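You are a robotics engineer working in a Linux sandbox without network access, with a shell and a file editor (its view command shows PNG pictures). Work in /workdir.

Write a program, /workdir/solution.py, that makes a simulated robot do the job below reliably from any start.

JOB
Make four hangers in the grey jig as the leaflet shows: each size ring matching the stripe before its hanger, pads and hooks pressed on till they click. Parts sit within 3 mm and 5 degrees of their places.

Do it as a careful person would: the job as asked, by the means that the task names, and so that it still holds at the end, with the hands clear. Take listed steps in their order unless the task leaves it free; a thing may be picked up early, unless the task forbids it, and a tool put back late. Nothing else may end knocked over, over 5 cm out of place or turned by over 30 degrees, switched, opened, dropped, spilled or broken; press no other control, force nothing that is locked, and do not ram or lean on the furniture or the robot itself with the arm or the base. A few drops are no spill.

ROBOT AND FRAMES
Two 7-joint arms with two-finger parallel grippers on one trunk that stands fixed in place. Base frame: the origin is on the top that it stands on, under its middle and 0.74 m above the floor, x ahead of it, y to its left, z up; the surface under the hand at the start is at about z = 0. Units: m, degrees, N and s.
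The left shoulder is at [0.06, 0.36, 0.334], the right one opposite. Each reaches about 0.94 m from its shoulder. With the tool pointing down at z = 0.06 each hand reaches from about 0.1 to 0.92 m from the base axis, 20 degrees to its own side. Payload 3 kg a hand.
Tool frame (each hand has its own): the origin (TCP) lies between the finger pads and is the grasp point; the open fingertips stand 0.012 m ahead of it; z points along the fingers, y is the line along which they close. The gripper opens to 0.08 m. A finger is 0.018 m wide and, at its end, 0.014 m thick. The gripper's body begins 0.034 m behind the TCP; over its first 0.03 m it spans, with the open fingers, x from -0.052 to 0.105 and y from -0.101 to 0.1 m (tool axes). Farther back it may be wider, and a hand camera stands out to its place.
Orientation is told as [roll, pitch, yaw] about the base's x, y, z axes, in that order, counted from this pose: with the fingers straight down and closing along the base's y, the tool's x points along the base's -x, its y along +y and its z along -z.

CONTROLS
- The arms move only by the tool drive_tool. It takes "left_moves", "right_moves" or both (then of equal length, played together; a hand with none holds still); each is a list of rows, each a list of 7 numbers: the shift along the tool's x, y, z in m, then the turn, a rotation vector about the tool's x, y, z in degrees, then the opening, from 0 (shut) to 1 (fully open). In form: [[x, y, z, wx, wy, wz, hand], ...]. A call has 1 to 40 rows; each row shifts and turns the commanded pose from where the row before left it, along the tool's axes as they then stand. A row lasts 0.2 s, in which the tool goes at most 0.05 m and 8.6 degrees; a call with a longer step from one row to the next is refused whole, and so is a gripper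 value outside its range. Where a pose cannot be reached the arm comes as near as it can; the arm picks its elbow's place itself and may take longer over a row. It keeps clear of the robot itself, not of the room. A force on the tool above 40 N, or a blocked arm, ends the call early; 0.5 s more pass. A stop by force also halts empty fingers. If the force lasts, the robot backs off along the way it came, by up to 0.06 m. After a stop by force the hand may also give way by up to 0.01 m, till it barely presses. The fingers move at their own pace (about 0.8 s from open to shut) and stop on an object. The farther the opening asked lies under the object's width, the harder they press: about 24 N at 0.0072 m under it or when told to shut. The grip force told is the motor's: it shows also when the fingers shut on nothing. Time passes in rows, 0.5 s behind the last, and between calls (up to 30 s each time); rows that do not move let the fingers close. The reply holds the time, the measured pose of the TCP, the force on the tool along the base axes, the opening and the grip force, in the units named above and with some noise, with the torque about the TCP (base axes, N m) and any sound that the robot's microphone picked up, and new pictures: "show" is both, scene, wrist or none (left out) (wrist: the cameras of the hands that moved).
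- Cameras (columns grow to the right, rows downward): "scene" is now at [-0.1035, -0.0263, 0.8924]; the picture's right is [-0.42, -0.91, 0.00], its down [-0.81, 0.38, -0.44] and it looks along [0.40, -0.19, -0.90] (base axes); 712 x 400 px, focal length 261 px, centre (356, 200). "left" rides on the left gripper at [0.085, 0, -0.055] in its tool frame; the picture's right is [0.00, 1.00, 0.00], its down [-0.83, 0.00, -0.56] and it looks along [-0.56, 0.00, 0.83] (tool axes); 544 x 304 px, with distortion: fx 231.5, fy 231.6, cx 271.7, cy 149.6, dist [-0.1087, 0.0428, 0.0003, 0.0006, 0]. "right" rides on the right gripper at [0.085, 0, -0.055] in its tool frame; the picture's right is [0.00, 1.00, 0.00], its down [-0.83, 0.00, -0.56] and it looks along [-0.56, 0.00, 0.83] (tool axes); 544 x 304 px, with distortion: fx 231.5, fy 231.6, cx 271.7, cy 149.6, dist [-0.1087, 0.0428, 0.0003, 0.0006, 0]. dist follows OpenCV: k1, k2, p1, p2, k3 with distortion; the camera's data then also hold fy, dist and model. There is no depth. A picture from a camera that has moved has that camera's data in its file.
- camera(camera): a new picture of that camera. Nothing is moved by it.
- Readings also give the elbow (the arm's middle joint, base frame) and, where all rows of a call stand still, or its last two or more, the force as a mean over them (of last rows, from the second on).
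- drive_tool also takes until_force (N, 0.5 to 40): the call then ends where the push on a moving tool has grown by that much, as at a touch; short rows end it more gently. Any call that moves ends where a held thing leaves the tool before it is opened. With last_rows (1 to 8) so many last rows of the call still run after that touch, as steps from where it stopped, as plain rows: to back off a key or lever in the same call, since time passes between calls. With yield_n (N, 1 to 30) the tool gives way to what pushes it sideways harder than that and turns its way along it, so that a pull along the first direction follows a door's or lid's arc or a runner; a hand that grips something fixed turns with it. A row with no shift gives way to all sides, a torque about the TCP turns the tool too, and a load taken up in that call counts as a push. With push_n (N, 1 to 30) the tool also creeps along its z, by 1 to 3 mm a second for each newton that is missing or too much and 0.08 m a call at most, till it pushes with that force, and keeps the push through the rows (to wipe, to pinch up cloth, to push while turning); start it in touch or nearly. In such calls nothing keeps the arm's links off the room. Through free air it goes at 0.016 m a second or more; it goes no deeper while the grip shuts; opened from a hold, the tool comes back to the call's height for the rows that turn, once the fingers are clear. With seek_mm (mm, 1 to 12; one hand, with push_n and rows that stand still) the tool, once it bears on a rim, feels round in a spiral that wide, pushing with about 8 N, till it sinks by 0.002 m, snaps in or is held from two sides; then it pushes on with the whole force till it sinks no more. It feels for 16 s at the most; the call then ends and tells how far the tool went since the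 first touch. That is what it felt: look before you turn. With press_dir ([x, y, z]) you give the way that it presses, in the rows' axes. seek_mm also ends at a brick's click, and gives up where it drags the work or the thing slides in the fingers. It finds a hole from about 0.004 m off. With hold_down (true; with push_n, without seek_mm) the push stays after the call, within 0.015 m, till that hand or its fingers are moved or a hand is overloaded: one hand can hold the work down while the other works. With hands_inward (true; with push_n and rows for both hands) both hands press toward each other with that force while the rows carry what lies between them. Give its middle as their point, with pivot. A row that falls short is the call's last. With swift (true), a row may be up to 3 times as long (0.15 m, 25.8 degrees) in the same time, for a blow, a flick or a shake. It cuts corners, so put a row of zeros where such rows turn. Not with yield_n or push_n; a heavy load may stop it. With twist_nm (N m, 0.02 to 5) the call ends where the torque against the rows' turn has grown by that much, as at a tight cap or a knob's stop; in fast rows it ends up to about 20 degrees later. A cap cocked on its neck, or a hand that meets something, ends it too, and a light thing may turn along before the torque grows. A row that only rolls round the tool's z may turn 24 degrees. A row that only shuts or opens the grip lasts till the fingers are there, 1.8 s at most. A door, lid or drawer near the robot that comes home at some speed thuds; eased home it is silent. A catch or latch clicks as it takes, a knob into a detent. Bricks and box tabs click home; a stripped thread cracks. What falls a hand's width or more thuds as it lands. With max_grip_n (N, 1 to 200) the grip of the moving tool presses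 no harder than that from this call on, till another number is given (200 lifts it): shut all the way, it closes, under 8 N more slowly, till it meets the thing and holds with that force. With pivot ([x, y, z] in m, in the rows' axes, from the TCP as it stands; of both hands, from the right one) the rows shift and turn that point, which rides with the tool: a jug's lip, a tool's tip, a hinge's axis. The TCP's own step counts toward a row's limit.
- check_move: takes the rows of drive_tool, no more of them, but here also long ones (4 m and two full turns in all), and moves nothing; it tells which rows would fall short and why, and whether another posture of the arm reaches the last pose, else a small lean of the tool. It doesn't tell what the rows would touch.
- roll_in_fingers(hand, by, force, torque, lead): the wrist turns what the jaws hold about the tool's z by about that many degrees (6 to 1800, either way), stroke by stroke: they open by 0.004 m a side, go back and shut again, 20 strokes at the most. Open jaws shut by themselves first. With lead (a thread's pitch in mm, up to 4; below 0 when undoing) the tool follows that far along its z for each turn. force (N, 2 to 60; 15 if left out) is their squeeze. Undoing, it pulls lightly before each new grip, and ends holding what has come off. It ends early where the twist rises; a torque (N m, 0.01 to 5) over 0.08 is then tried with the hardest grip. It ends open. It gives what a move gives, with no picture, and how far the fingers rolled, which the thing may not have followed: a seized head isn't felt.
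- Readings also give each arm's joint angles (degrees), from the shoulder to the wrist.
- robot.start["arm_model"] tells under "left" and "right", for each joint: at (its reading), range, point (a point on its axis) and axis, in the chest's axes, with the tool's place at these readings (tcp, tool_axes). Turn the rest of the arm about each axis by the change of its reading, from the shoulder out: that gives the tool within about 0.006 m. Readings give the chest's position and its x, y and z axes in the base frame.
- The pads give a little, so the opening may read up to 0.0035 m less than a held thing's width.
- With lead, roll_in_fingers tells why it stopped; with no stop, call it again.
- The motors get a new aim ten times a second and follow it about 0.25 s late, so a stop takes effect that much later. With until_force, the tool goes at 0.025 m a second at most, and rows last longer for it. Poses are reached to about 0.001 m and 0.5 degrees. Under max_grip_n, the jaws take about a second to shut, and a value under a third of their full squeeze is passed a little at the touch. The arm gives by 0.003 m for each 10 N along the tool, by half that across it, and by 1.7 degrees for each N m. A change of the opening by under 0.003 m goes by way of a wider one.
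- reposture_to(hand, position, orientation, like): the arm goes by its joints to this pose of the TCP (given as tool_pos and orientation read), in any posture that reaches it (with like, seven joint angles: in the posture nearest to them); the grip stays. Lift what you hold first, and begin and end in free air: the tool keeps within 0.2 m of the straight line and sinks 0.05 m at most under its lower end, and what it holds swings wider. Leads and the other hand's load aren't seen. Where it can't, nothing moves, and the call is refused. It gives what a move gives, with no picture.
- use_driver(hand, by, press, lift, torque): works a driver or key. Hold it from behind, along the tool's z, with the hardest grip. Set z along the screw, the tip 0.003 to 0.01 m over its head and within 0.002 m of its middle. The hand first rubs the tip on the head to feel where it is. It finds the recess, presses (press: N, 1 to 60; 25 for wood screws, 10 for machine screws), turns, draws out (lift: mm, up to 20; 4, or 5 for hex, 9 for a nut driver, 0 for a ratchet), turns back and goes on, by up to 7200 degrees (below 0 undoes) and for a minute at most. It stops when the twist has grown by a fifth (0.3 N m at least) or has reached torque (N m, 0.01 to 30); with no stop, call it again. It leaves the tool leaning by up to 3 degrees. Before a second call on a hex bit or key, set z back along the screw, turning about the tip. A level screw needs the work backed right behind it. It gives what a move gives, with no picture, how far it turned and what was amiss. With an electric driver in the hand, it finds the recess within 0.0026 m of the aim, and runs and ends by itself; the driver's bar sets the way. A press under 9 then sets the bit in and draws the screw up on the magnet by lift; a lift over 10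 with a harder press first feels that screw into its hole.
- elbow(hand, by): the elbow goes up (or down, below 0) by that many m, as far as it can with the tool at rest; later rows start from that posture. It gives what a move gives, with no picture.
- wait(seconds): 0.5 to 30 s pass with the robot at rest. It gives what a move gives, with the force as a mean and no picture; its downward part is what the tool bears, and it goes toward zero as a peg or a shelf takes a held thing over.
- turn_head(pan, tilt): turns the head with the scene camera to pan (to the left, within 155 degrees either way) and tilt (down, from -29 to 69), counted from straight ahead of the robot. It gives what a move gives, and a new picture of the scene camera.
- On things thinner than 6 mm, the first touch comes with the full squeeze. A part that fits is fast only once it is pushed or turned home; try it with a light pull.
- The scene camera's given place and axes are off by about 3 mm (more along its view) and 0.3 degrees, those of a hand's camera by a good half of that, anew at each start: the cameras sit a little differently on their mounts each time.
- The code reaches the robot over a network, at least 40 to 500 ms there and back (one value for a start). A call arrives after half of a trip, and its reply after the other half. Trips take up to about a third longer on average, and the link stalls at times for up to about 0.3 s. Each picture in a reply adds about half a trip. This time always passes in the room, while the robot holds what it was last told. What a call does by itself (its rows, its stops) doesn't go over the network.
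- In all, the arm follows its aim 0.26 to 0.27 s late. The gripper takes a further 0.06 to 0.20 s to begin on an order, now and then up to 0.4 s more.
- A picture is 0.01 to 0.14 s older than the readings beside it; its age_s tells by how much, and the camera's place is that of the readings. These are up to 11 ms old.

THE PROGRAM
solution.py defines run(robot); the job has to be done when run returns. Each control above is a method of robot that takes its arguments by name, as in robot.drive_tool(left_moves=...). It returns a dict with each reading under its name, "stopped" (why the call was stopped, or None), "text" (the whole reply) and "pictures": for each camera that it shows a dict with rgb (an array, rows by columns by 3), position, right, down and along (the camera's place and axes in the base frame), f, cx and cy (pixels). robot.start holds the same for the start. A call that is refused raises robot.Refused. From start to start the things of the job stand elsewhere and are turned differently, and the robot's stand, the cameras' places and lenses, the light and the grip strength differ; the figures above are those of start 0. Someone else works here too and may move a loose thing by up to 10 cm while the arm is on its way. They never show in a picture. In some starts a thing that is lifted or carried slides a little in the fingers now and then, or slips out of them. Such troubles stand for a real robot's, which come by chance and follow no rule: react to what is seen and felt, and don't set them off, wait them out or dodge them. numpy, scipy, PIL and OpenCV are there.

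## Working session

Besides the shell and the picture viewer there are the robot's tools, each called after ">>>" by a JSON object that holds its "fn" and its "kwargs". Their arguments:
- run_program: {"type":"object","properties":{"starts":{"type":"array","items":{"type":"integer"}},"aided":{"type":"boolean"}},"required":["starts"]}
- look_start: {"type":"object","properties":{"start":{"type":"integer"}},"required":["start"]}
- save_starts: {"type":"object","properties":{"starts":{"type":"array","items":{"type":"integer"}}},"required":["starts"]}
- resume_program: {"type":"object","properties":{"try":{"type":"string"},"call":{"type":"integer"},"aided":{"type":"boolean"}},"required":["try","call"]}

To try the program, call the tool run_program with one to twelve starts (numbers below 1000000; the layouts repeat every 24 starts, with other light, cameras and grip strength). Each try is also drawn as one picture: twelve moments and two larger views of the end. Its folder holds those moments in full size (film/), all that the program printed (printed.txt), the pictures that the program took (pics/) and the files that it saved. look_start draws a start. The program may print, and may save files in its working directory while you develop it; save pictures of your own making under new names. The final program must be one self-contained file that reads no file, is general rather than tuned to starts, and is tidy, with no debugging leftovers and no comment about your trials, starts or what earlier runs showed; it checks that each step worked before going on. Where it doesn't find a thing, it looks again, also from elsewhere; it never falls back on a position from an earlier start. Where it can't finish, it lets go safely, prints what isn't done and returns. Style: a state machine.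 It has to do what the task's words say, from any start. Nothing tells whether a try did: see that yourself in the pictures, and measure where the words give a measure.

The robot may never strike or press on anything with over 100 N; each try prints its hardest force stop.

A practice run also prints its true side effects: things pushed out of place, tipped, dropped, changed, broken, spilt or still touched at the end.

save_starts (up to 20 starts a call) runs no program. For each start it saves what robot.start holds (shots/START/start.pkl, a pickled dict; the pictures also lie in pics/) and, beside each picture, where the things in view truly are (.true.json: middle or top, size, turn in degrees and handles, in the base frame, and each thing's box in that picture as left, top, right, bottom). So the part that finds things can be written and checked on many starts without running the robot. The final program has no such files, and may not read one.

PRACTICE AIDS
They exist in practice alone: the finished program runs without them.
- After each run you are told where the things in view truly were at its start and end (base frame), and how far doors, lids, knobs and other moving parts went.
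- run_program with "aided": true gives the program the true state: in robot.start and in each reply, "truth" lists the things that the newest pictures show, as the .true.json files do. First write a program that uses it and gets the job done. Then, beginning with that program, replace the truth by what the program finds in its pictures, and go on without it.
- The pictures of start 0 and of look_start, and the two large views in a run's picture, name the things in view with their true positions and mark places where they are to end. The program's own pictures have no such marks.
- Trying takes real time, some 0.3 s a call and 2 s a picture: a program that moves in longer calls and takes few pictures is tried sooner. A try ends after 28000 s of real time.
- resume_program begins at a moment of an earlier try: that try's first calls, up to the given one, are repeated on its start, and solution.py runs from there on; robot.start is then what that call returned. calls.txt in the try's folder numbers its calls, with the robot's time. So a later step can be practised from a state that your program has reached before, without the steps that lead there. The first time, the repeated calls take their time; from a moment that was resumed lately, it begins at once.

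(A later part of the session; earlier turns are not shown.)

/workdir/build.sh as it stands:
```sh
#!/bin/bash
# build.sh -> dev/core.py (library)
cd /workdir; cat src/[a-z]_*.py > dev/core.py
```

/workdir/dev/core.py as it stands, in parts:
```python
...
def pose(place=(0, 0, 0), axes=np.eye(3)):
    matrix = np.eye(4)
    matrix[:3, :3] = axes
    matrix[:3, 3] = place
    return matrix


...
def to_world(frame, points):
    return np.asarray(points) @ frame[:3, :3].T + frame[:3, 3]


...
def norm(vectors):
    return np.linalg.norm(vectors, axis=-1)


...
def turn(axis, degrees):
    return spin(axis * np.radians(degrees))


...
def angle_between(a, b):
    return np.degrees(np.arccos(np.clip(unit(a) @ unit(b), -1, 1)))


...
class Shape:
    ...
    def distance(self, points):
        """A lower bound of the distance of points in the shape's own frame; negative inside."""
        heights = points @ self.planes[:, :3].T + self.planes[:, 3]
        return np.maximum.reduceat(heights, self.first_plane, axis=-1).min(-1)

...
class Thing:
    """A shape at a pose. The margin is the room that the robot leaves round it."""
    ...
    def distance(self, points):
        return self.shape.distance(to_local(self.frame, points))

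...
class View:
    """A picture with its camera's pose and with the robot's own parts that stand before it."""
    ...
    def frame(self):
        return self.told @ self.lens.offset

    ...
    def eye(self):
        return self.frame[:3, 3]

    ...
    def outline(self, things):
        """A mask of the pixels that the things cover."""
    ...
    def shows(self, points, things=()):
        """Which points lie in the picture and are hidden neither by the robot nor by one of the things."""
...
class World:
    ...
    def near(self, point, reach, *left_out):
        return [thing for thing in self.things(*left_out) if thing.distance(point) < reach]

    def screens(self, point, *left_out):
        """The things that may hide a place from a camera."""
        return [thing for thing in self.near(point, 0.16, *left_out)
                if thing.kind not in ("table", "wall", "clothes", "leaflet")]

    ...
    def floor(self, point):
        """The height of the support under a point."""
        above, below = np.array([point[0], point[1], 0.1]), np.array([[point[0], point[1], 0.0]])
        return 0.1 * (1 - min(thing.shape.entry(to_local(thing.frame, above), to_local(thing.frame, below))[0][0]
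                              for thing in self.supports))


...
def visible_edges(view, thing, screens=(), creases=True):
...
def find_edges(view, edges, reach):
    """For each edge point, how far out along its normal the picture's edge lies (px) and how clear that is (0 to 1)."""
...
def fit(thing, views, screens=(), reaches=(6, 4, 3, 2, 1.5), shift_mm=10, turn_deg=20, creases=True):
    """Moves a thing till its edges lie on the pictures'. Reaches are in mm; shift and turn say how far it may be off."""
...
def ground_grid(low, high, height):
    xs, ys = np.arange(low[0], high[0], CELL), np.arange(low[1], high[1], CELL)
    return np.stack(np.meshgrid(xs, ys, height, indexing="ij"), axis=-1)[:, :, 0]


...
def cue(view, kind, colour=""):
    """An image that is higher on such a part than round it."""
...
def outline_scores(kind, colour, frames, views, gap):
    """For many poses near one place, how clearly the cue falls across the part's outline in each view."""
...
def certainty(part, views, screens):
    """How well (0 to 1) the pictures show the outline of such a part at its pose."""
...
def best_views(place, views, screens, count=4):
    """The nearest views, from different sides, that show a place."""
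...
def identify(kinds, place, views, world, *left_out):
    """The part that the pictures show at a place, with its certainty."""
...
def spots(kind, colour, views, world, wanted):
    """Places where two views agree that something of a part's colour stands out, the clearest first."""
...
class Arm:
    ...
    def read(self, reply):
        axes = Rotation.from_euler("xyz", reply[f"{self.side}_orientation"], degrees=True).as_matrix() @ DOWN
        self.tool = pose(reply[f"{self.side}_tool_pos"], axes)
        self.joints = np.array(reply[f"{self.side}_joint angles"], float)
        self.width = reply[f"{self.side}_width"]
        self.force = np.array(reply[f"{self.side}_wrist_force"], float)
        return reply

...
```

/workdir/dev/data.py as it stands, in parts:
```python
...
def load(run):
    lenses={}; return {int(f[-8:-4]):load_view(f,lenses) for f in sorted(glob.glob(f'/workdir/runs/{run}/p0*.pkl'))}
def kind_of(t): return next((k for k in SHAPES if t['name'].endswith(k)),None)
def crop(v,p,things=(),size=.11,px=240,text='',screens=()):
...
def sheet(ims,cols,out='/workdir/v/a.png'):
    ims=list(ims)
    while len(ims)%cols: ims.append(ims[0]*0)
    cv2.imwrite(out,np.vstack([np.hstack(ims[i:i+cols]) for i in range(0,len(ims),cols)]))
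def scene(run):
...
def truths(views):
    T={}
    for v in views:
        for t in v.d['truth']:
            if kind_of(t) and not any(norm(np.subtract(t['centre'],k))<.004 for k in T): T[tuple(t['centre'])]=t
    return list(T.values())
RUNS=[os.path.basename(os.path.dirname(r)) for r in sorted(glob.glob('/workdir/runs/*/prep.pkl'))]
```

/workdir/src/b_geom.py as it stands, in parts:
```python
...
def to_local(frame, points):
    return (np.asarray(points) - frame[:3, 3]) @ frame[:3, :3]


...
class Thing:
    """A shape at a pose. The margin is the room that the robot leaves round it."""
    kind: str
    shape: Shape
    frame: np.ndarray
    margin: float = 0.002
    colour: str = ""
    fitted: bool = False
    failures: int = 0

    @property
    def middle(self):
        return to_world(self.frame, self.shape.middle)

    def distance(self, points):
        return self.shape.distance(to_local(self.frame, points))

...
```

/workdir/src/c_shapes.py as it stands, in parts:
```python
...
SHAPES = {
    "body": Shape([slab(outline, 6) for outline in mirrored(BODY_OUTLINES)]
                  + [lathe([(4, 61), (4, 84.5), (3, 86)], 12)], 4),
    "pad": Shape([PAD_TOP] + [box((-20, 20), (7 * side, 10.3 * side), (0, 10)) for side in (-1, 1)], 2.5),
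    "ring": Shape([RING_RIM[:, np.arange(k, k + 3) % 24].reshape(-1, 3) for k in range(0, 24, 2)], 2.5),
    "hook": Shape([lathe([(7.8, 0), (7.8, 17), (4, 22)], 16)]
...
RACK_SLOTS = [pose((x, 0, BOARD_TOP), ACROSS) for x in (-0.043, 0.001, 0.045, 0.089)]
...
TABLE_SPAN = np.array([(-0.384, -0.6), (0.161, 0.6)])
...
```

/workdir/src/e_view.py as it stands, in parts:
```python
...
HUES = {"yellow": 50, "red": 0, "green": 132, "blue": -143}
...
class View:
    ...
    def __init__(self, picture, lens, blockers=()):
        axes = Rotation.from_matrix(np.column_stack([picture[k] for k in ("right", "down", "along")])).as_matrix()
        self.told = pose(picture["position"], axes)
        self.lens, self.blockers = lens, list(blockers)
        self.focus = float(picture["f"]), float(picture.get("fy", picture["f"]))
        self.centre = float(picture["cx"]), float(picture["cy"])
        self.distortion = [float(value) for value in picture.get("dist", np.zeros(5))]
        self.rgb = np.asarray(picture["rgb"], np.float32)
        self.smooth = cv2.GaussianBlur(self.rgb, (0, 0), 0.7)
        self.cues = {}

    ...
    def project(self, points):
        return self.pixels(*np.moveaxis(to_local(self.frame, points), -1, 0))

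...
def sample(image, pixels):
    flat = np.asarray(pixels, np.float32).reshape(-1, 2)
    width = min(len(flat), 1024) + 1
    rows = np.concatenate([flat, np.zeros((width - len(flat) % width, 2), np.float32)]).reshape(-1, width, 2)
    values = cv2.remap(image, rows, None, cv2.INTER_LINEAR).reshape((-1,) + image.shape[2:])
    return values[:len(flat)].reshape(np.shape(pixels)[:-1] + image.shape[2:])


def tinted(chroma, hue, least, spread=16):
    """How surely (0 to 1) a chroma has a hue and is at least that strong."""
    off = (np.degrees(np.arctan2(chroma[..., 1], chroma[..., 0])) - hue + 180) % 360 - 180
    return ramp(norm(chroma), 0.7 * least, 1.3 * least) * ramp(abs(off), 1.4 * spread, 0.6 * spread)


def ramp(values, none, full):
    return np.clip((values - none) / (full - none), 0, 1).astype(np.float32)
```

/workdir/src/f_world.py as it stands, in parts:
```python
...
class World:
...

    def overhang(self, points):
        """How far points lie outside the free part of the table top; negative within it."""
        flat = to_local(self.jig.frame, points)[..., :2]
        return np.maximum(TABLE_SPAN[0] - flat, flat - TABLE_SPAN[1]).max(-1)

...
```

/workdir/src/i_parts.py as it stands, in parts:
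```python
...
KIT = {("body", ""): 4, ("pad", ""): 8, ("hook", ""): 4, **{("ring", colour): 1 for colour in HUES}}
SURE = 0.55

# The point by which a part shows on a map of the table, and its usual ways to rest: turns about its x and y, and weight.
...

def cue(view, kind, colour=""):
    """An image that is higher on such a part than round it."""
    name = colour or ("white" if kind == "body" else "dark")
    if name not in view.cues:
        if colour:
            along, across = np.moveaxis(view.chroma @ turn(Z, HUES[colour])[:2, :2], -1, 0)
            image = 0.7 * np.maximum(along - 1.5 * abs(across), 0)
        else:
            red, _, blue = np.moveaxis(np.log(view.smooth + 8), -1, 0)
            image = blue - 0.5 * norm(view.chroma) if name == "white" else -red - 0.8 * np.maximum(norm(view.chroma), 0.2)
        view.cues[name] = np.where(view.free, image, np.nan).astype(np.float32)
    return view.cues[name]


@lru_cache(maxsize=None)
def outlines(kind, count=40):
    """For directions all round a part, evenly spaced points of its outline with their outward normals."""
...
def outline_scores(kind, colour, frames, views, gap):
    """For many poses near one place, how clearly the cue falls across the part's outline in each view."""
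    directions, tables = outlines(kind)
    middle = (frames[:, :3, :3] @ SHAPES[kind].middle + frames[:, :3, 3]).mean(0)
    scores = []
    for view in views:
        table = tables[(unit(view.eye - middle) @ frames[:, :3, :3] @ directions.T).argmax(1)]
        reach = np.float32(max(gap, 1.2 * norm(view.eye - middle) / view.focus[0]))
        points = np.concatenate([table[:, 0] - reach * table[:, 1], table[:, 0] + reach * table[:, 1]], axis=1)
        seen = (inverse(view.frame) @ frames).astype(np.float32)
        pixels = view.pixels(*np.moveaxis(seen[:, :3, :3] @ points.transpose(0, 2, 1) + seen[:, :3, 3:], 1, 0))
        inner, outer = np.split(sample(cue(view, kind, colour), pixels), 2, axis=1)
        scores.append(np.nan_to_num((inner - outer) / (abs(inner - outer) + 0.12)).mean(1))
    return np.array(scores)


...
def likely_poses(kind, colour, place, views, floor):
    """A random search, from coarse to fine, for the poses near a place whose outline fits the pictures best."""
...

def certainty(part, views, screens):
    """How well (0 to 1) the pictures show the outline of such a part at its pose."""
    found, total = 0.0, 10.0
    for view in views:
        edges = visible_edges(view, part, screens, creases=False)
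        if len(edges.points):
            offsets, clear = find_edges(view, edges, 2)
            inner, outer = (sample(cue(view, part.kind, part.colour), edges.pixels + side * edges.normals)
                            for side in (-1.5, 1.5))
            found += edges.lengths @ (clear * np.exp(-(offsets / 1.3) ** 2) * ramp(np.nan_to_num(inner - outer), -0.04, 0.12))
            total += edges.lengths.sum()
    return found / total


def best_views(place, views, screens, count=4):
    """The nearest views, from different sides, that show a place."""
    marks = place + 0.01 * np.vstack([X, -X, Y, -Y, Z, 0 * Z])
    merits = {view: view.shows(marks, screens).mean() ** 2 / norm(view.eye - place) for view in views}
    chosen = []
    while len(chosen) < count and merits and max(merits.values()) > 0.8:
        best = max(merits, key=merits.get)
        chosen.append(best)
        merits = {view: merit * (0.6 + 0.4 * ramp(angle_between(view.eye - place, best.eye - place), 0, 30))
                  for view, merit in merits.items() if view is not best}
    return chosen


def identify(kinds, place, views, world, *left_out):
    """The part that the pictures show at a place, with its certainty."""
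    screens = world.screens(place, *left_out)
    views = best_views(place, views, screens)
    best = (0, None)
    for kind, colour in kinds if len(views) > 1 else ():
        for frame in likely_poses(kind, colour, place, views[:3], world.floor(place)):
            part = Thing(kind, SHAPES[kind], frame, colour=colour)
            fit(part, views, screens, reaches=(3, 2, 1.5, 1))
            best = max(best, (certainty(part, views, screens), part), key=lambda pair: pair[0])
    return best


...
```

View /workdir/v/a.png

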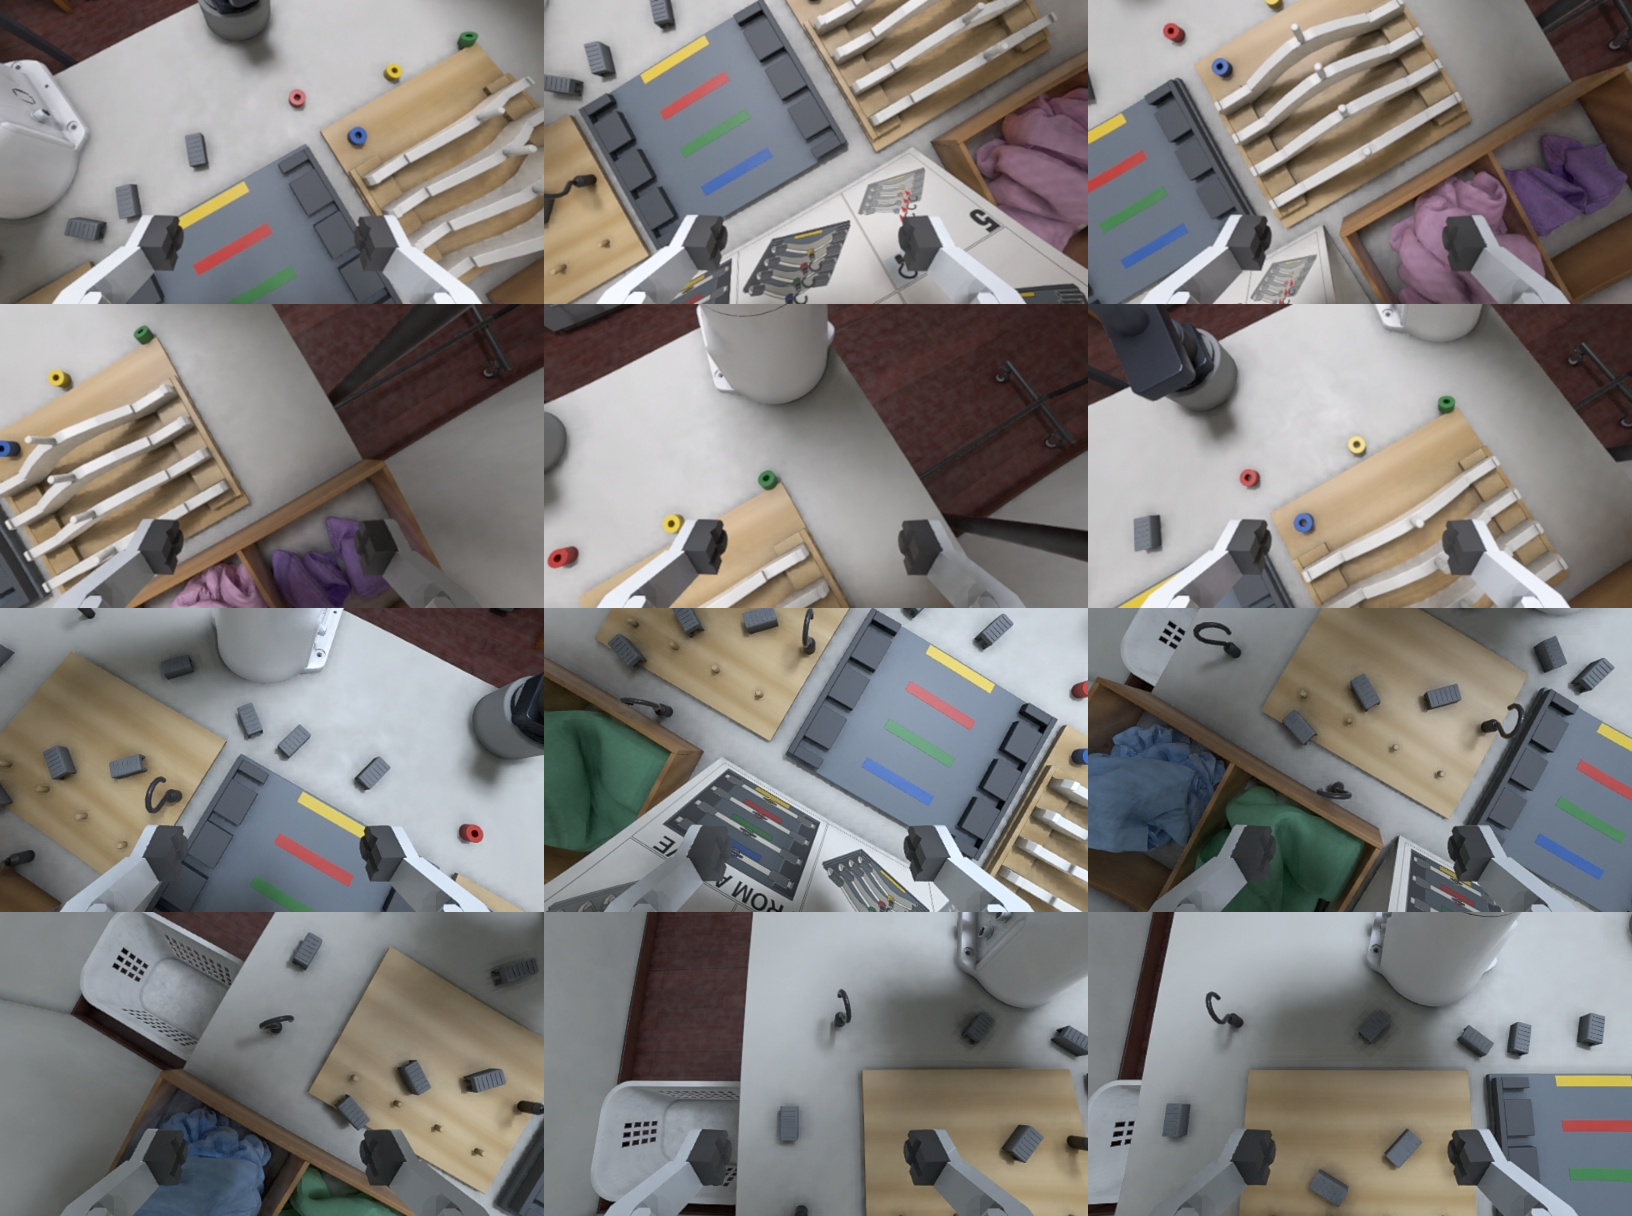

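```bash
cd /workdir/dev && cat > t11.py <<'E'
from data import *
w,sv,cl=scene('013_start0'); T=truths(sv); ims=[]
for f in RACK_SLOTS: w.parts.append(Thing('body',SHAPES['body'],w.boards[0].frame@f))
for c in ([0.211, 0.271, 0.01],[0.25, 0.04, 0.014],[0.164, -0.444, 0.009],[0.433, -0.546, 0.017]):
    c=np.array(c); t=min(T,key=lambda t:norm(t['centre']-c)); k=kind_of(t); col=t['name'].split()[0] if k=='ring' else ''
    S=spots(k,col,sv,w,lambda p:norm(p-c)<.03); print(k,c,S,w.floor(c))
    R=turn(Z,t['yaw']); part=Thing(k,SHAPES[k],pose(t['centre']-R@SHAPES[k].middle,R),colour=col); sc=w.screens(c); vs=best_views(c,sv,sc)
    print(' true',outline_scores(k,col,part.frame[None],vs,.0028).T,outline_scores(k,col,part.frame[None],vs,.001).T,[round(certainty(part,[v],sc),2) for v in vs])
    for p in S:
        ce,q=identify([(k,col)],p,sv,w); print(' ',ce,q and q.middle)
    for v in vs:
        ims.append(crop(v,c,[part],px=200,size=.08))
        u=View(dict(v.d,rgb=np.repeat(np.nan_to_num(cue(v,k,col)*150 if col else (cue(v,k,col)+6)*100)[...,None],3,2)),v.lens); ims.append(crop(u,c,px=200,size=.08))
sheet(ims,8)
E
python t11.py
```

```text
ring [0.211 0.271 0.01 ] [array([0.208, 0.272, 0.013])] -1.000000082740371e-12
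 true [[0.34  0.448 0.419 0.429]] [[0.294 0.357 0.355 0.404]] [np.float64(0.34), np.float64(0.35), np.float64(0.38), np.float64(0.27)]
  0.3621402579211406 [0.207 0.272 0.014]
ring [0.25  0.04  0.014] [array([0.25 , 0.041, 0.019])] 0.00800193683192082
 true [[0.798 0.749 0.638 0.512]] [[0.654 0.568 0.473 0.434]] [np.float64(0.6), np.float64(0.57), np.float64(0.3), np.float64(0.41)]
  0.3296125727931511 [0.25  0.039 0.015]
pad [ 0.164 -0.444  0.009] [array([ 0.181, -0.454,  0.007]), array([ 0.166, -0.442,  0.027]), array([ 0.151, -0.43 ,  0.007])] -1.000000082740371e-12
 true [[0.329 0.758 0.567 0.297]] [[0.307 0.724 0.52  0.302]] [np.float64(0.14), np.float64(0.57), np.float64(0.4), np.float64(0.33)]
  0.2999373891838054 [ 0.166 -0.45   0.005]
  0.39158011780280905 [ 0.163 -0.444  0.009]
  0.2053498614270448 [ 0.154 -0.443  0.007]
pad [ 0.433 -0.546  0.017] [array([ 0.439, -0.556,  0.027])] 0.008002212287519883
 true [[0.378 0.314 0.658]] [[0.374 0.382 0.618]] [np.float64(0.39), np.float64(0.4), np.float64(0.46)]
  0.24222410893785262 [ 0.438 -0.553  0.005]
```

View /workdir/v/a.png

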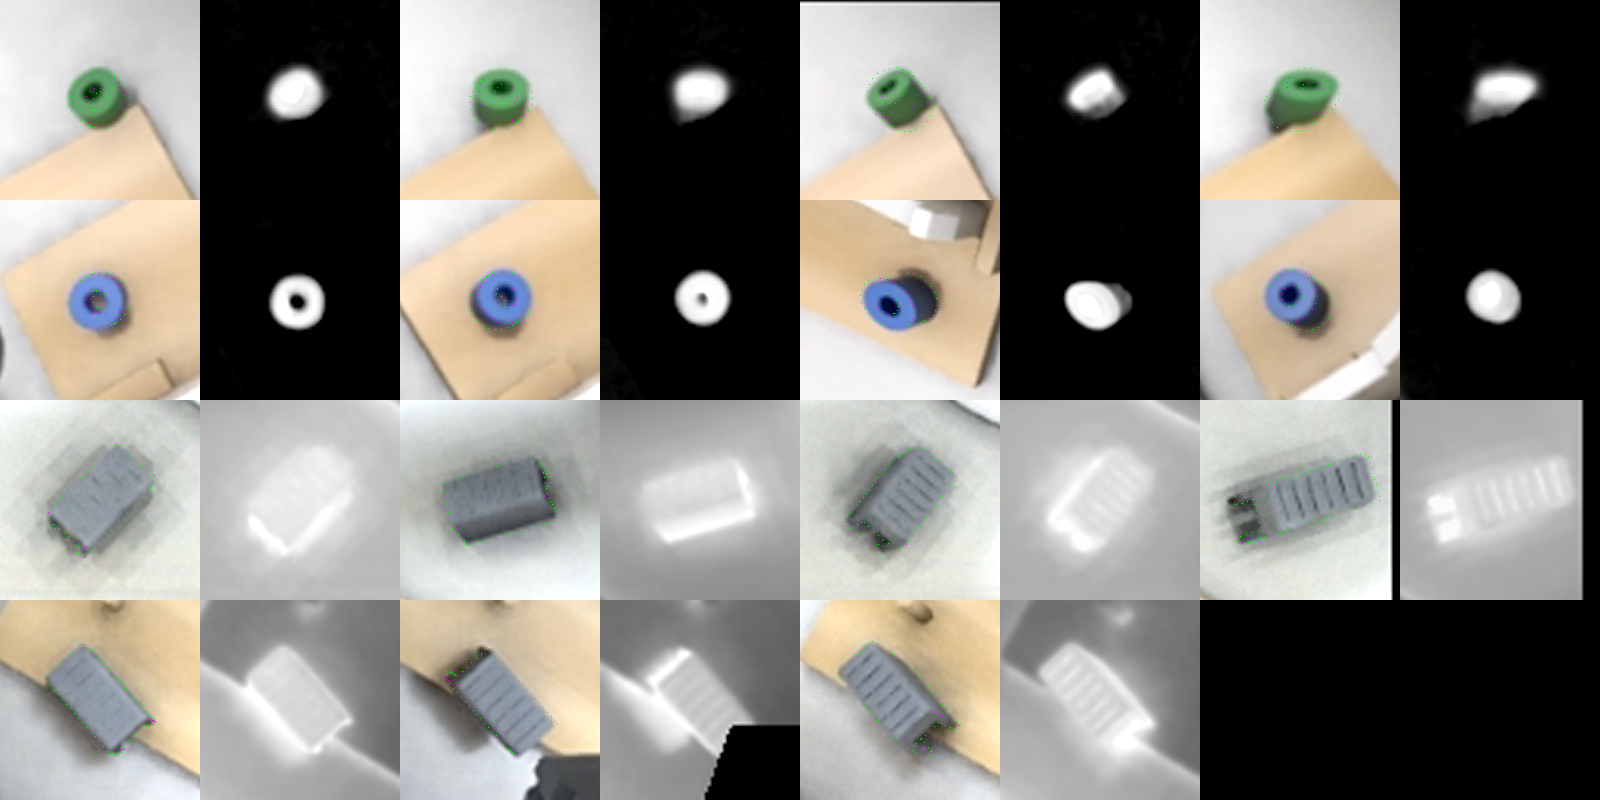

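```bash
cd /workdir/dev && cat > t12.py <<'E'
from data import *
D={}
for run in RUNS:
    w,sv,cl=scene(run); allv=sv+[v for vs in cl.values() for v in vs]
    for f in RACK_SLOTS: w.parts.append(Thing('body',SHAPES['body'],w.boards[0].frame@f))
    for v in allv:
        F=np.dstack([v.chroma,np.log(v.smooth+8).mean(2)])
        for t in v.d['truth']:
            k=kind_of(t)
            if not k or t['tilt']>0 or norm(t['centre']-v.eye)>.42: continue
            R=turn(Z,t['yaw']); part=Thing(k,SHAPES[k],pose(t['centre']-R@SHAPES[k].middle,R))
            sc=[s for s in w.screens(part.middle) if norm(s.middle-part.middle)>.01]
            if v.shows(to_world(part.frame,part.shape.corners[::5])+.002*Z,sc).mean()<(.98 if k!='body' else .6): continue
            m=v.outline([part]); di=cv2.distanceTransform(m,cv2.DIST_L2,3); do=cv2.distanceTransform(1-m,cv2.DIST_L2,3)
            name=t['name'].split()[0] if k=='ring' else k
            bg=np.percentile(F[(do>6)&(do<14)][:,2],70)
            D.setdefault(name,[]).append((run,v.side,F[di>2.2]-(0,0,bg),F[(do>1.2)&(do<4)]-(0,0,bg),bg))
pickle.dump(D,open('/tmp/pix.pkl','wb'))
ims=[]
for ax in ((0,1),(1,2)):
  for k in ['pad','hook','body','yellow','red','green','blue']:
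    I=np.vstack([d[2] for d in D[k]]); O=np.vstack([d[3] for d in D[k]]); r=.7 if k in('pad','hook','body') else 2
    rg=[(-r,r),(-r,r) if ax[1]==1 else (-2.5,.7)]
    H=[np.histogram2d(A[:,ax[0]],A[:,ax[1]],110,rg)[0].T[::-1] for A in(O,I)]
    im=np.dstack([(h/h.max())**.3*255 for h in(H[0]*0+H[1],H[1],H[0])]).astype(np.uint8); im=cv2.resize(im,None,fx=2,fy=2); im[:,110]=80; im[110 if ax[1]==1 else int(220*.7/3.2)]=80
    cv2.putText(im,k,(2,12),0,.45,(0,255,255)); ims.append(im)
    if ax[1]==1: print(k,len(D[k]),np.percentile(I,[5,50,95],axis=0).T.round(2).tolist())
sheet(ims,7)
E
python t12.py
```

```text
pad 414 [[-0.12, -0.08, 0.15], [-0.1, -0.07, 0.1], [-1.43, -0.51, -0.26]]
hook 112 [[-0.05, 0.05, 0.33], [-0.06, 0.02, 0.22], [-1.72, -1.16, -0.42]]
body 261 [[-0.0, 0.05, 0.21], [-0.0, 0.03, 0.15], [-0.47, 0.26, 0.68]]
yellow 65 [[0.32, 0.74, 1.28], [0.4, 0.94, 1.62], [-1.41, -0.34, 0.02]]
red 62 [[0.45, 1.1, 1.77], [-0.04, 0.05, 0.19], [-1.78, -0.86, -0.25]]
green 69 [[-0.54, -0.3, -0.08], [0.18, 0.44, 0.73], [-1.89, -0.83, -0.35]]
blue 78 [[-1.13, -0.66, -0.2], [-0.79, -0.51, -0.23], [-1.7, -0.7, -0.29]]
```

View /workdir/v/a.png

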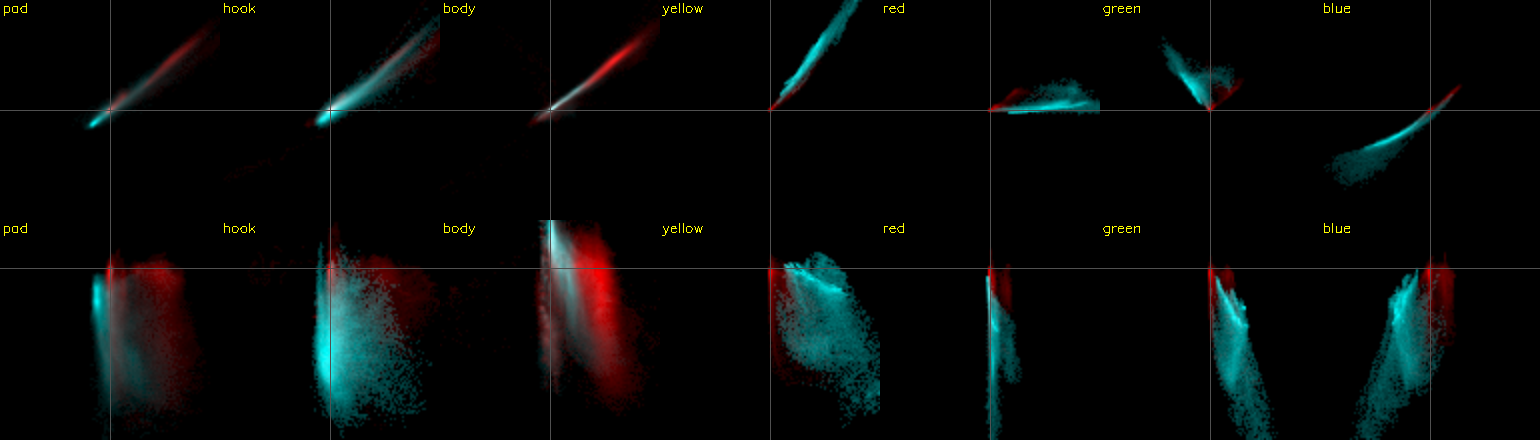

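```bash
cd /workdir && python - <<'E'
p='src/i_parts.py'; s=open(p).read()
a=s.index('def cue('); b=s.index('@lru_cache(maxsize=None)\ndef outlines')
s=s[:a]+'''def looks(view, kind, colour=""):
    """Two images for a kind of part: how much (0 to 1) each pixel has its tint, and a cue that falls across its outline."""
    if (kind, colour) not in view.memory:
        chroma = view.chroma
        strength, light = norm(chroma), np.log(view.smooth + 8).mean(2)
        if kind == "ring":
            tint = tinted(chroma, *RING_TINTS[colour])
            along, across = np.moveaxis(chroma @ turn(Z, RING_TINTS[colour][0])[:2, :2], -1, 0)
            cue = 0.3 * tint + 0.5 * np.maximum(along - abs(across), -0.4) - 0.3 * light
        elif kind == "pad":
            tint = tinted(chroma, -140, 0.06, 35) * ramp(strength, 0.3, 0.22)
            cue = 0.5 * tint - 0.8 * np.maximum(strength, 0.2) - 0.7 * light
        elif kind == "hook":
            shade = cv2.morphologyEx(light, cv2.MORPH_BLACKHAT, np.ones((41, 41), np.uint8))
            tint = ramp(shade, 0.5, 1.0) * ramp(strength, 0.45, 0.25)
            cue = -0.8 * np.maximum(strength, 0.2) - light
        else:
            tint = ramp(strength, 0.25, 0.12) * ramp(light - np.percentile(light, 80), -0.3, 0)
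            cue = light - np.maximum(strength, 0.05)
        view.memory[kind, colour] = [np.where(view.free, image, np.nan).astype(np.float32) for image in (tint, cue)]
    return view.memory[kind, colour]


'''+s[b:]
s=s.replace('sample(cue(view, kind, colour), pixels)','sample(looks(view, kind, colour)[1], pixels)')
s=s.replace('SURE = 0.55\n','''SURE = 0.4
RING_TINTS = {"yellow": (55, 0.35, 9), "red": (0, 0.35, 12), "green": (122, 0.2, 30), "blue": (-140, 0.3, 25)}
''')
a=s.index('def certainty('); b=s.index('def best_views')
s=s[:a]+'''def certainty(part, views, screens):
    """How well (0 to 1) the pictures show the outline and the tint of such a part at its pose."""
    found, tinged, total = 0.0, 0.0, 20.0
    for view in views:
        edges = visible_edges(view, part, screens, creases=False)
        if len(edges.points):
            tint, cue = looks(view, part.kind, part.colour)
            offsets, clear = find_edges(view, edges, 2)
            inner, outer = (edges.pixels + side * edges.normals for side in (-1.5, 1.5))
            mask = view.outline([part])
            lengths = edges.lengths * (sample(mask, outer + edges.normals / 2) == 0)
            fall = np.nan_to_num(sample(cue, inner) - sample(cue, outer))
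            found += lengths @ (clear * np.exp(-(offsets / 1.6) ** 2) * ramp(fall, -0.04, 0.12))
            tinged += lengths.sum() * np.nan_to_num(tint[mask > 0]).mean()
            total += lengths.sum()
    return float(found / total * ramp(tinged / total, 0, 0.25))


'''+s[b:]
a=s.index('def identify(')
s=s[:a]+'''def identify(kind, colour, place, views, world):
    """The part of a kind that fits the pictures best near a place, with its certainty."""
    screens = world.screens(place)
    views = best_views(place, views, screens)
    best = (0, None)
    for frame in likely_poses(kind, colour, place, views[:3], world.floor(place)) if len(views) > 1 else ():
        part = Thing(kind, SHAPES[kind], frame, colour=colour)
        fit(part, views, screens, reaches=(3, 2, 1.5, 1))
        gap = min(part.gap(thing) for thing in world.near(place, 0.2) if thing.kind != "column")
        best = max(best, (certainty(part, views, screens) * ramp(abs(gap), 0.012, 0.003), part), key=lambda pair: pair[0])
    return best


def spots(kind, colour, views, world, wanted):
    """Places where two views agree that something has a part's tint, the clearest first."""
    grids = np.array([to_world(world.jig.frame, ground_grid(*TABLE_SPAN, z)) for z in (0.008, 0.014, 0.02, 0.027)])
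    votes = []
    for grid in grids:
        maps = np.array([sample(looks(view, kind, colour)[0] + 1, view.project(grid)) - 1 for view in views])
        seen = maps >= 0
        maps[~seen] = 0
        agreed = np.sqrt(np.sort(maps, axis=0)[-2] * maps.sum(0) / np.maximum(seen.sum(0), 1, dtype=np.float32))
        votes.append(cv2.GaussianBlur(agreed, (0, 0), 1.6) - cv2.GaussianBlur(agreed, (0, 0), 6))
    vote, level = np.max(votes, 0), np.argmax(votes, 0)
    i, j = np.nonzero((vote == cv2.dilate(vote, np.ones((7, 7), np.uint8))) & (vote > 0.2))
    order = np.argsort(-vote[i, j])
    return [place for place in grids[level[i, j], i, j][order] if wanted(place)]
'''
open(p,'w').write(s)
p='src/e_view.py'; s=open(p).read(); s=s.replace('self.cues = {}','self.memory = {}'); open(p,'w').write(s)
E
cat > dev/t7.py <<'E'
from data import *
import sys
ims=[]
for run in RUNS[int(sys.argv[1]):int(sys.argv[2])]:
    w,sv,cl=scene(run); T=truths(sv+[v for vs in cl.values() for v in vs]); t0=time.time(); rack=w.boards[0]; out=[]
    for f in RACK_SLOTS: w.parts.append(Thing('body',SHAPES['body'],rack.frame@f))
    for b in w.parts:
        sc=w.screens(b.middle,b); vs=best_views(b.middle+.03*Z,sv,sc); fit(b,vs,sc,shift_mm=3,turn_deg=2); out.append((certainty(b,vs,sc),b))
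    ns=[]; rej=[]; C=[]
    for kc in [('ring',c) for c in HUES]+[('pad',''),('hook','')]:
        S=spots(*kc,sv,w,lambda p:min(t.distance(p*(1,1,0)+(0,0,.005)) for t in w.mounts+[w.jig])>0.002); ns.append(len(S))
        for p in S:
            if any(q.distance(p)<.002 and c>.55 for c,q in C): continue
            c,part=identify(*kc,p,sv,w)
            if c: C.append((c,part))
    for c,part in sorted(C,key=lambda a:-a[0]):
        if all(q.gap(part)>-.003 for q in w.parts):
            if c>.4: w.parts.append(part); out.append((c,part))
            else: rej.append(round(float(c),2))
    print(run,'spots',ns,'t',round(time.time()-t0),'rej',sorted(rej)[-4:])
    line=[]
    for t in T:
        m=[(c,p) for c,p in out if p.kind==kind_of(t) and norm(p.middle-t['centre'])<.012]
        if not m: print('  MISS',t['name'],t['centre'],t['tilt']); ims+=[crop(v,t['centre'],w.parts,px=150,text='miss') for v in best_views(np.array(t['centre']),sv,w.screens(np.array(t['centre'])))[:3]]; continue
        c,p=m[0]; out.remove(m[0]); e=norm(p.middle-t['centre'])*1000; dt=angle_between(p.frame[:3,2],Z)-t['tilt']
        if p.kind=='ring': dt=min(abs(dt),abs(180-angle_between(p.frame[:3,2],Z)-t['tilt']))
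        if p.kind!='body': line.append(f"{p.kind[0]}{c*100:.0f}/{e:.0f}/{dt:.0f}")
    print('  ',' '.join(sorted(line)))
    for c,p in out: print('  FALSE',p.kind,p.middle,round(c,2)); ims+=[crop(v,p.middle,[p],px=150,text='false') for v in best_views(p.middle,sv,[])[:2]]
if ims: sheet(ims[:48],12)
E
./build.sh; cd dev; time python t7.py 0 6
```

```text
012_start8 spots [3, 24, 1, 1, 12, 27] t 7 rej [0.38, 0.39, 0.39, 0.39]
  MISS black swivel hook [0.465, -0.373, 0.033] 49
  MISS grey shoulder pad [0.056, -0.571, 0.009] 0
  MISS grey shoulder pad [0.022, -0.582, 0.009] 0
   h60/2/-1 h78/0/1 p52/0/3 p60/1/1 p70/0/3 p71/1/5 p73/1/6 p76/0/2 r69/1/2 r80/2/2 r81/2/1 r84/1/2
  FALSE hook [ 0.431 -0.445  0.043] 0.83
  FALSE pad [ 0.11  -0.167  0.009] 0.69
  FALSE pad [ 0.358 -0.576  0.009] 0.48
  FALSE ring [ 0.225 -0.662  0.011] 0.45
013_start0 spots [3, 32, 1, 1, 13, 23] t 7 rej [0.35, 0.37, 0.37, 0.4]
  MISS grey shoulder pad [0.164, -0.444, 0.009] 0
   h78/1/0 h81/1/1 h82/1/1 p54/3/82 p61/0/2 p61/2/88 p67/1/2 p69/1/3 p70/0/2 p70/1/0 r63/1/5 r77/1/2 r78/1/2 r82/1/2
  FALSE hook [ 0.476 -0.469  0.034] 0.74
  FALSE ring [ 0.228 -0.768  0.009] 0.5
013_start1 spots [2, 25, 1, 1, 15, 20] t 7 rej [0.36, 0.36, 0.36, 0.37]
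  MISS grey shoulder pad [0.455, -0.039, 0.011] 90
   h79/1/1 h81/2/0 h83/2/0 p55/1/-1 p62/1/5 p63/0/9 p65/1/3 p66/1/1 p70/1/4 r49/3/39 r72/1/3 r78/1/2 r84/2/1
  FALSE hook [ 0.149 -0.253  0.034] 0.76
  FALSE pad [ 0.127 -0.206  0.009] 0.62
013_start15 spots [2, 24, 1, 1, 17, 27] t 7 rej [0.33, 0.34, 0.35, 0.36]
   h61/2/2 h81/1/0 h82/2/1 p55/1/2 p61/0/2 p64/1/1 p65/2/88 p71/1/3 p77/0/2 r53/1/73 r65/1/4 r67/2/30 r75/1/2
  FALSE hook [ 0.171 -0.171  0.033] 0.77
  FALSE pad [ 0.366 -0.211  0.017] 0.61
  FALSE ring [-0.047  0.074  0.011] 0.41
  FALSE ring [-0.048  0.254  0.011] 0.4
013_start16 spots [2, 26, 1, 1, 12, 23] t 6 rej [0.33, 0.36, 0.37, 0.37]
   h57/2/-0 h81/2/0 h84/1/0 p50/0/1 p57/1/8 p58/1/3 p64/1/2 p65/1/3 p68/1/6 p71/1/2 p71/1/2 r61/2/4 r75/2/2 r82/1/2 r86/1/1
  FALSE hook [ 0.135 -0.537  0.007] 0.57
013_start19 spots [3, 26, 1, 1, 13, 26] t 7 rej [0.32, 0.34, 0.34, 0.34]
  MISS grey shoulder pad [0.175, -0.471, 0.009] 0
  MISS black swivel hook [0.143, -0.676, 0.006] 96
   h72/3/-0 h78/2/1 h79/2/1 p54/1/84 p54/2/79 p57/1/1 p65/1/1 p66/1/1 p66/1/2 p70/1/2 r47/1/65 r63/1/3 r72/1/7 r81/1/3
  FALSE hook [ 0.193 -0.649  0.034] 0.8
  FALSE ring [ 0.224 -0.763  0.012] 0.44
  FALSE hook [ 0.436 -0.614  0.01 ] 0.44
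real	0m43.482s
user	0m53.414s
sys	0m0.504s
```

```bash
cd /workdir && python - <<'E'
p='src/i_parts.py'; s=open(p).read()
a=s.index('def spots(')
s=s[:a]+'''def spots(kinds, views, world, low, high):
    """Places in a part of the table where two views agree that something has a part's tint, the clearest first."""
    grids = np.array([to_world(world.jig.frame, ground_grid(low, high, z)) for z in (0.008, 0.014, 0.02, 0.027)])
    votes = {kind: [] for kind in kinds}
    for grid in grids:
        pixels = [view.project(grid) for view in views]
        for view, seen_at in zip(views, pixels):
            behind = view.eye + (grid - view.eye) * view.eye[2] / (view.eye[2] - grid[0, 0, 2])
            seen_at[world.overhang(behind, far_side=False) > -0.004] = -1
        for kind in kinds:
            maps = np.array([sample(looks(view, *kind)[0] + 1, seen_at) - 1 for view, seen_at in zip(views, pixels)])
            seen = maps >= 0
            maps[~seen] = 0
            agreed = np.sqrt(np.sort(maps, axis=0)[-2] * maps.sum(0) / np.maximum(seen.sum(0), 1))
            votes[kind].append(cv2.GaussianBlur(agreed, (0, 0), 1.6) - cv2.GaussianBlur(agreed, (0, 0), 6))
    found = []
    for kind, levels in votes.items():
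        vote, level = np.max(levels, 0), np.argmax(levels, 0)
        peaks = np.nonzero((vote == cv2.dilate(vote, np.ones((7, 7), np.uint8))) & (vote > 0.16))
        found += [(vote[i, j], kind, grids[level[i, j], i, j]) for i, j in zip(*peaks)]
    return [(kind, place) for _, kind, place in sorted(found, key=lambda spot: -spot[0])
            if min(mount.distance(place) for mount in world.mounts) > -0.005]


def find_parts(kinds, views, world, around=None, reach=0.1):
    """Parts that the pictures show and the world doesn't hold yet, the surest first."""
    low, high = TABLE_SPAN
    if around is not None:
        middle = to_local(world.jig.frame, around)[:2]
        low, high = np.maximum(low, middle - reach), np.minimum(high, middle + reach)
    guesses, parts = [], []
    for kind, place in spots(kinds, views, world, low, high):
        if not any(part.distance(place) < 0.002 for part in world.parts + [g for g in guesses if g.certainty > 0.6]):
            guesses += identify(*kind, place, views, world)
    for guess in sorted(guesses, key=lambda part: -part.certainty):
        if guess.certainty > PERHAPS and all(guess.gap(part) > -0.0025 for part in parts):
            parts.append(guess)
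    return parts
'''
a=s.index('def identify('); b=s.index('def spots(')
s=s[:a]+'''def identify(kind, colour, place, views, world):
    """The parts of a kind that fit the pictures best near a place."""
    screens = world.screens(place)
    views = best_views(place, views, screens)
    frames = likely_poses(kind, colour, place, views[:3], world.floor(place)) if len(views) > 1 else ()
    parts = [Thing(kind, SHAPES[kind], frame, colour=colour) for frame in frames]
    for part in parts:
        fit(part, views, screens, reaches=(3, 2, 1.5, 1))
        gap = min(part.gap(thing) for thing in world.near(place, 0.2) if thing.kind != "column")
        part.certainty = certainty(part, views, screens) * float(ramp(abs(gap), 0.012, 0.002))
    return parts


'''+s[b:]
s=s.replace('SURE = 0.4\n','PERHAPS, SURE = 0.28, 0.45\n')
open(p,'w').write(s)
p='src/b_geom.py'; s=open(p).read(); s=s.replace('    fitted: bool = False\n','    certainty: float = 0.0\n    fitted: bool = False\n'); open(p,'w').write(s)
p='src/f_world.py'; s=open(p).read()
s=s.replace('''    def overhang(self, points):''','''    def overhang(self, points, far_side=True):''')
s=s.replace('''        return np.maximum(TABLE_SPAN[0] - flat, flat - TABLE_SPAN[1]).max(-1)''','''        return np.maximum(TABLE_SPAN[0] - flat, flat - TABLE_SPAN[1] - (not far_side, 0)).max(-1)''')
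open(p,'w').write(s)
E
cat > dev/t13.py <<'E'
from data import *
import sys
from multiprocessing import Pool
def work(run):
    w,sv,cl=scene(run); out=[]
    for f in RACK_SLOTS: w.parts.append(Thing('body',SHAPES['body'],w.boards[0].frame@f))
    for p,vs in cl.items():
        p=np.array(p)
        if len(vs)<2 or not all(truths([v]) for v in vs): continue
        ts=[min(truths([v]),key=lambda t:norm(t['centre']-p)) for v in vs]; t=min(ts,key=lambda t:norm(t['centre']-p)); k=kind_of(t)
        if k=='body': continue
        moved=max(norm(t['centre']-p) for t in ts)>.0015
        t0=time.time(); F=find_parts([kc for kc in KIT if kc[0]!='body'],vs,w,p,.08)
        m=[q for q in F if q.kind==k and norm(q.middle-p)<.02]
        T=truths(vs); false=[q for q in F if not any(kind_of(u)==q.kind and norm(q.middle-u['centre'])<.02 for u in T)]
        out.append((run,tuple(p),t,moved,m and (m[0].frame,m[0].certainty),[(q.kind,q.frame,q.certainty) for q in false],time.time()-t0))
    return out
if __name__=='__main__':
    cv2.setNumThreads(1); R=sum(Pool(2).map(work,RUNS),[]); pickle.dump(R,open('/tmp/close.pkl','wb'))
    L={}
    for i,(run,p,t,moved,m,false,dt) in enumerate(R):
        k=kind_of(t)
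        if not m: L.setdefault('miss',[]).append(f"#{i}{k}{t['tilt']}{'m'*int(moved)}"); continue
        q=Thing(k,SHAPES[k],m[0]); a=angle_between(q.frame[:3,2],Z); d=a-t['tilt']
        if k=='ring': d=min(abs(d),abs(180-a-t['tilt']))
        e=norm(q.middle-t['centre'])*1000
        L.setdefault(k,[]).append(f"{m[1]*100:.0f}/{e:.0f}/{d:.0f}"+(f"#{i}{'m'*int(moved)}" if e>2.5 or abs(d)>6 or m[1]<.5 else ''))
        L.setdefault('false',[]).extend(f"{c*100:.0f}{kk[0]}#{i}" for kk,f,c in false if c>.4)
    for k in L: print(k,len(L[k]),*sorted(L[k]))
    print(np.mean([r[-1] for r in R]))
E
./build.sh; cd dev; export OMP_NUM_THREADS=1 OPENBLAS_NUM_THREADS=1; time python t13.py
```

```text
miss 9 #0pad0m #22hook96 #38pad0 #3hook49 #48pad26 #50pad90 #55pad0 #61ring90 #64pad0
hook 14 54/2/1 60/2/2 63/2/3 65/1/0 67/3/-0#25 67/3/1#42 70/2/-2 71/3/2#17 74/2/0 79/1/0 79/1/0 81/1/0 81/1/1 82/1/0
false 47 41p#7 42h#26 42p#59 44p#1 44p#1 44r#28 46r#28 46r#28 49p#15 49p#6 51p#57 54p#57 54p#57 55p#57 56p#16 56p#16 56p#16 56p#57 57h#9 57p#15 57p#21 57p#21 58p#57 61p#43 67h#9 67h#9 69h#19 69h#36 70h#19 70h#19 70p#63 70p#63 71p#63 71p#65 73h#17 73h#17 73h#17 73h#36 73h#36 73p#65 73p#65 74h#18 74h#18 74h#18 80h#65 80h#65 80h#65
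pad 26 29/2/21#26 39/1/8#9 49/1/-1#16 50/1/-2 54/1/6#59 55/1/7#19 56/0/4 56/1/5 57/1/-7#33 57/73/93#21m 58/1/-7#12 58/92/24#57m 59/1/1 62/1/1 62/1/2 64/1/2 65/1/1 71/1/2 71/57/0#63m 72/0/1 73/100/3#65m 75/1/2 75/2/2 76/0/3 76/1/7#28 78/1/2
ring 20 42/9/71#24 44/3/61#34 45/3/61#20 48/2/58#31 49/6/58#29 50/3/57#39 56/1/2 58/1/3 63/1/11#14 63/2/32#53 65/1/1 66/5/19#66 70/1/0 70/1/1 70/2/2 71/2/1 78/1/0 80/2/3 85/1/0 88/1/1
0.3127167846845544
real	0m13.510s
user	0m23.142s
sys	0m0.757s
```

```bash
cd /workdir/dev && cat > t14.py <<'E'
from data import *
import sys
R=pickle.load(open('/tmp/close.pkl','rb')); ims=[]; S={}
for i in map(int,sys.argv[1:]):
    run,p,t,moved,m,false,dt=R[i]
    if run not in S: S[run]=scene(run)
    w,sv,cl=S[run]; k=kind_of(t)
    th=[Thing(k,SHAPES[k],m[0])] if m else []
    for v in cl[p]: ims.append(crop(v,np.array(p),th,px=200,size=3*SHAPES[k].radius+.01,text=f"#{i} {k}{t['tilt']} {run[9:]}"))
sheet(ims,8)
E
python t14.py 22 38 3 48 50 55 61 64 26 9 24 34 20 31 29 39 53 66 33 14
```

```text
(no output)
```

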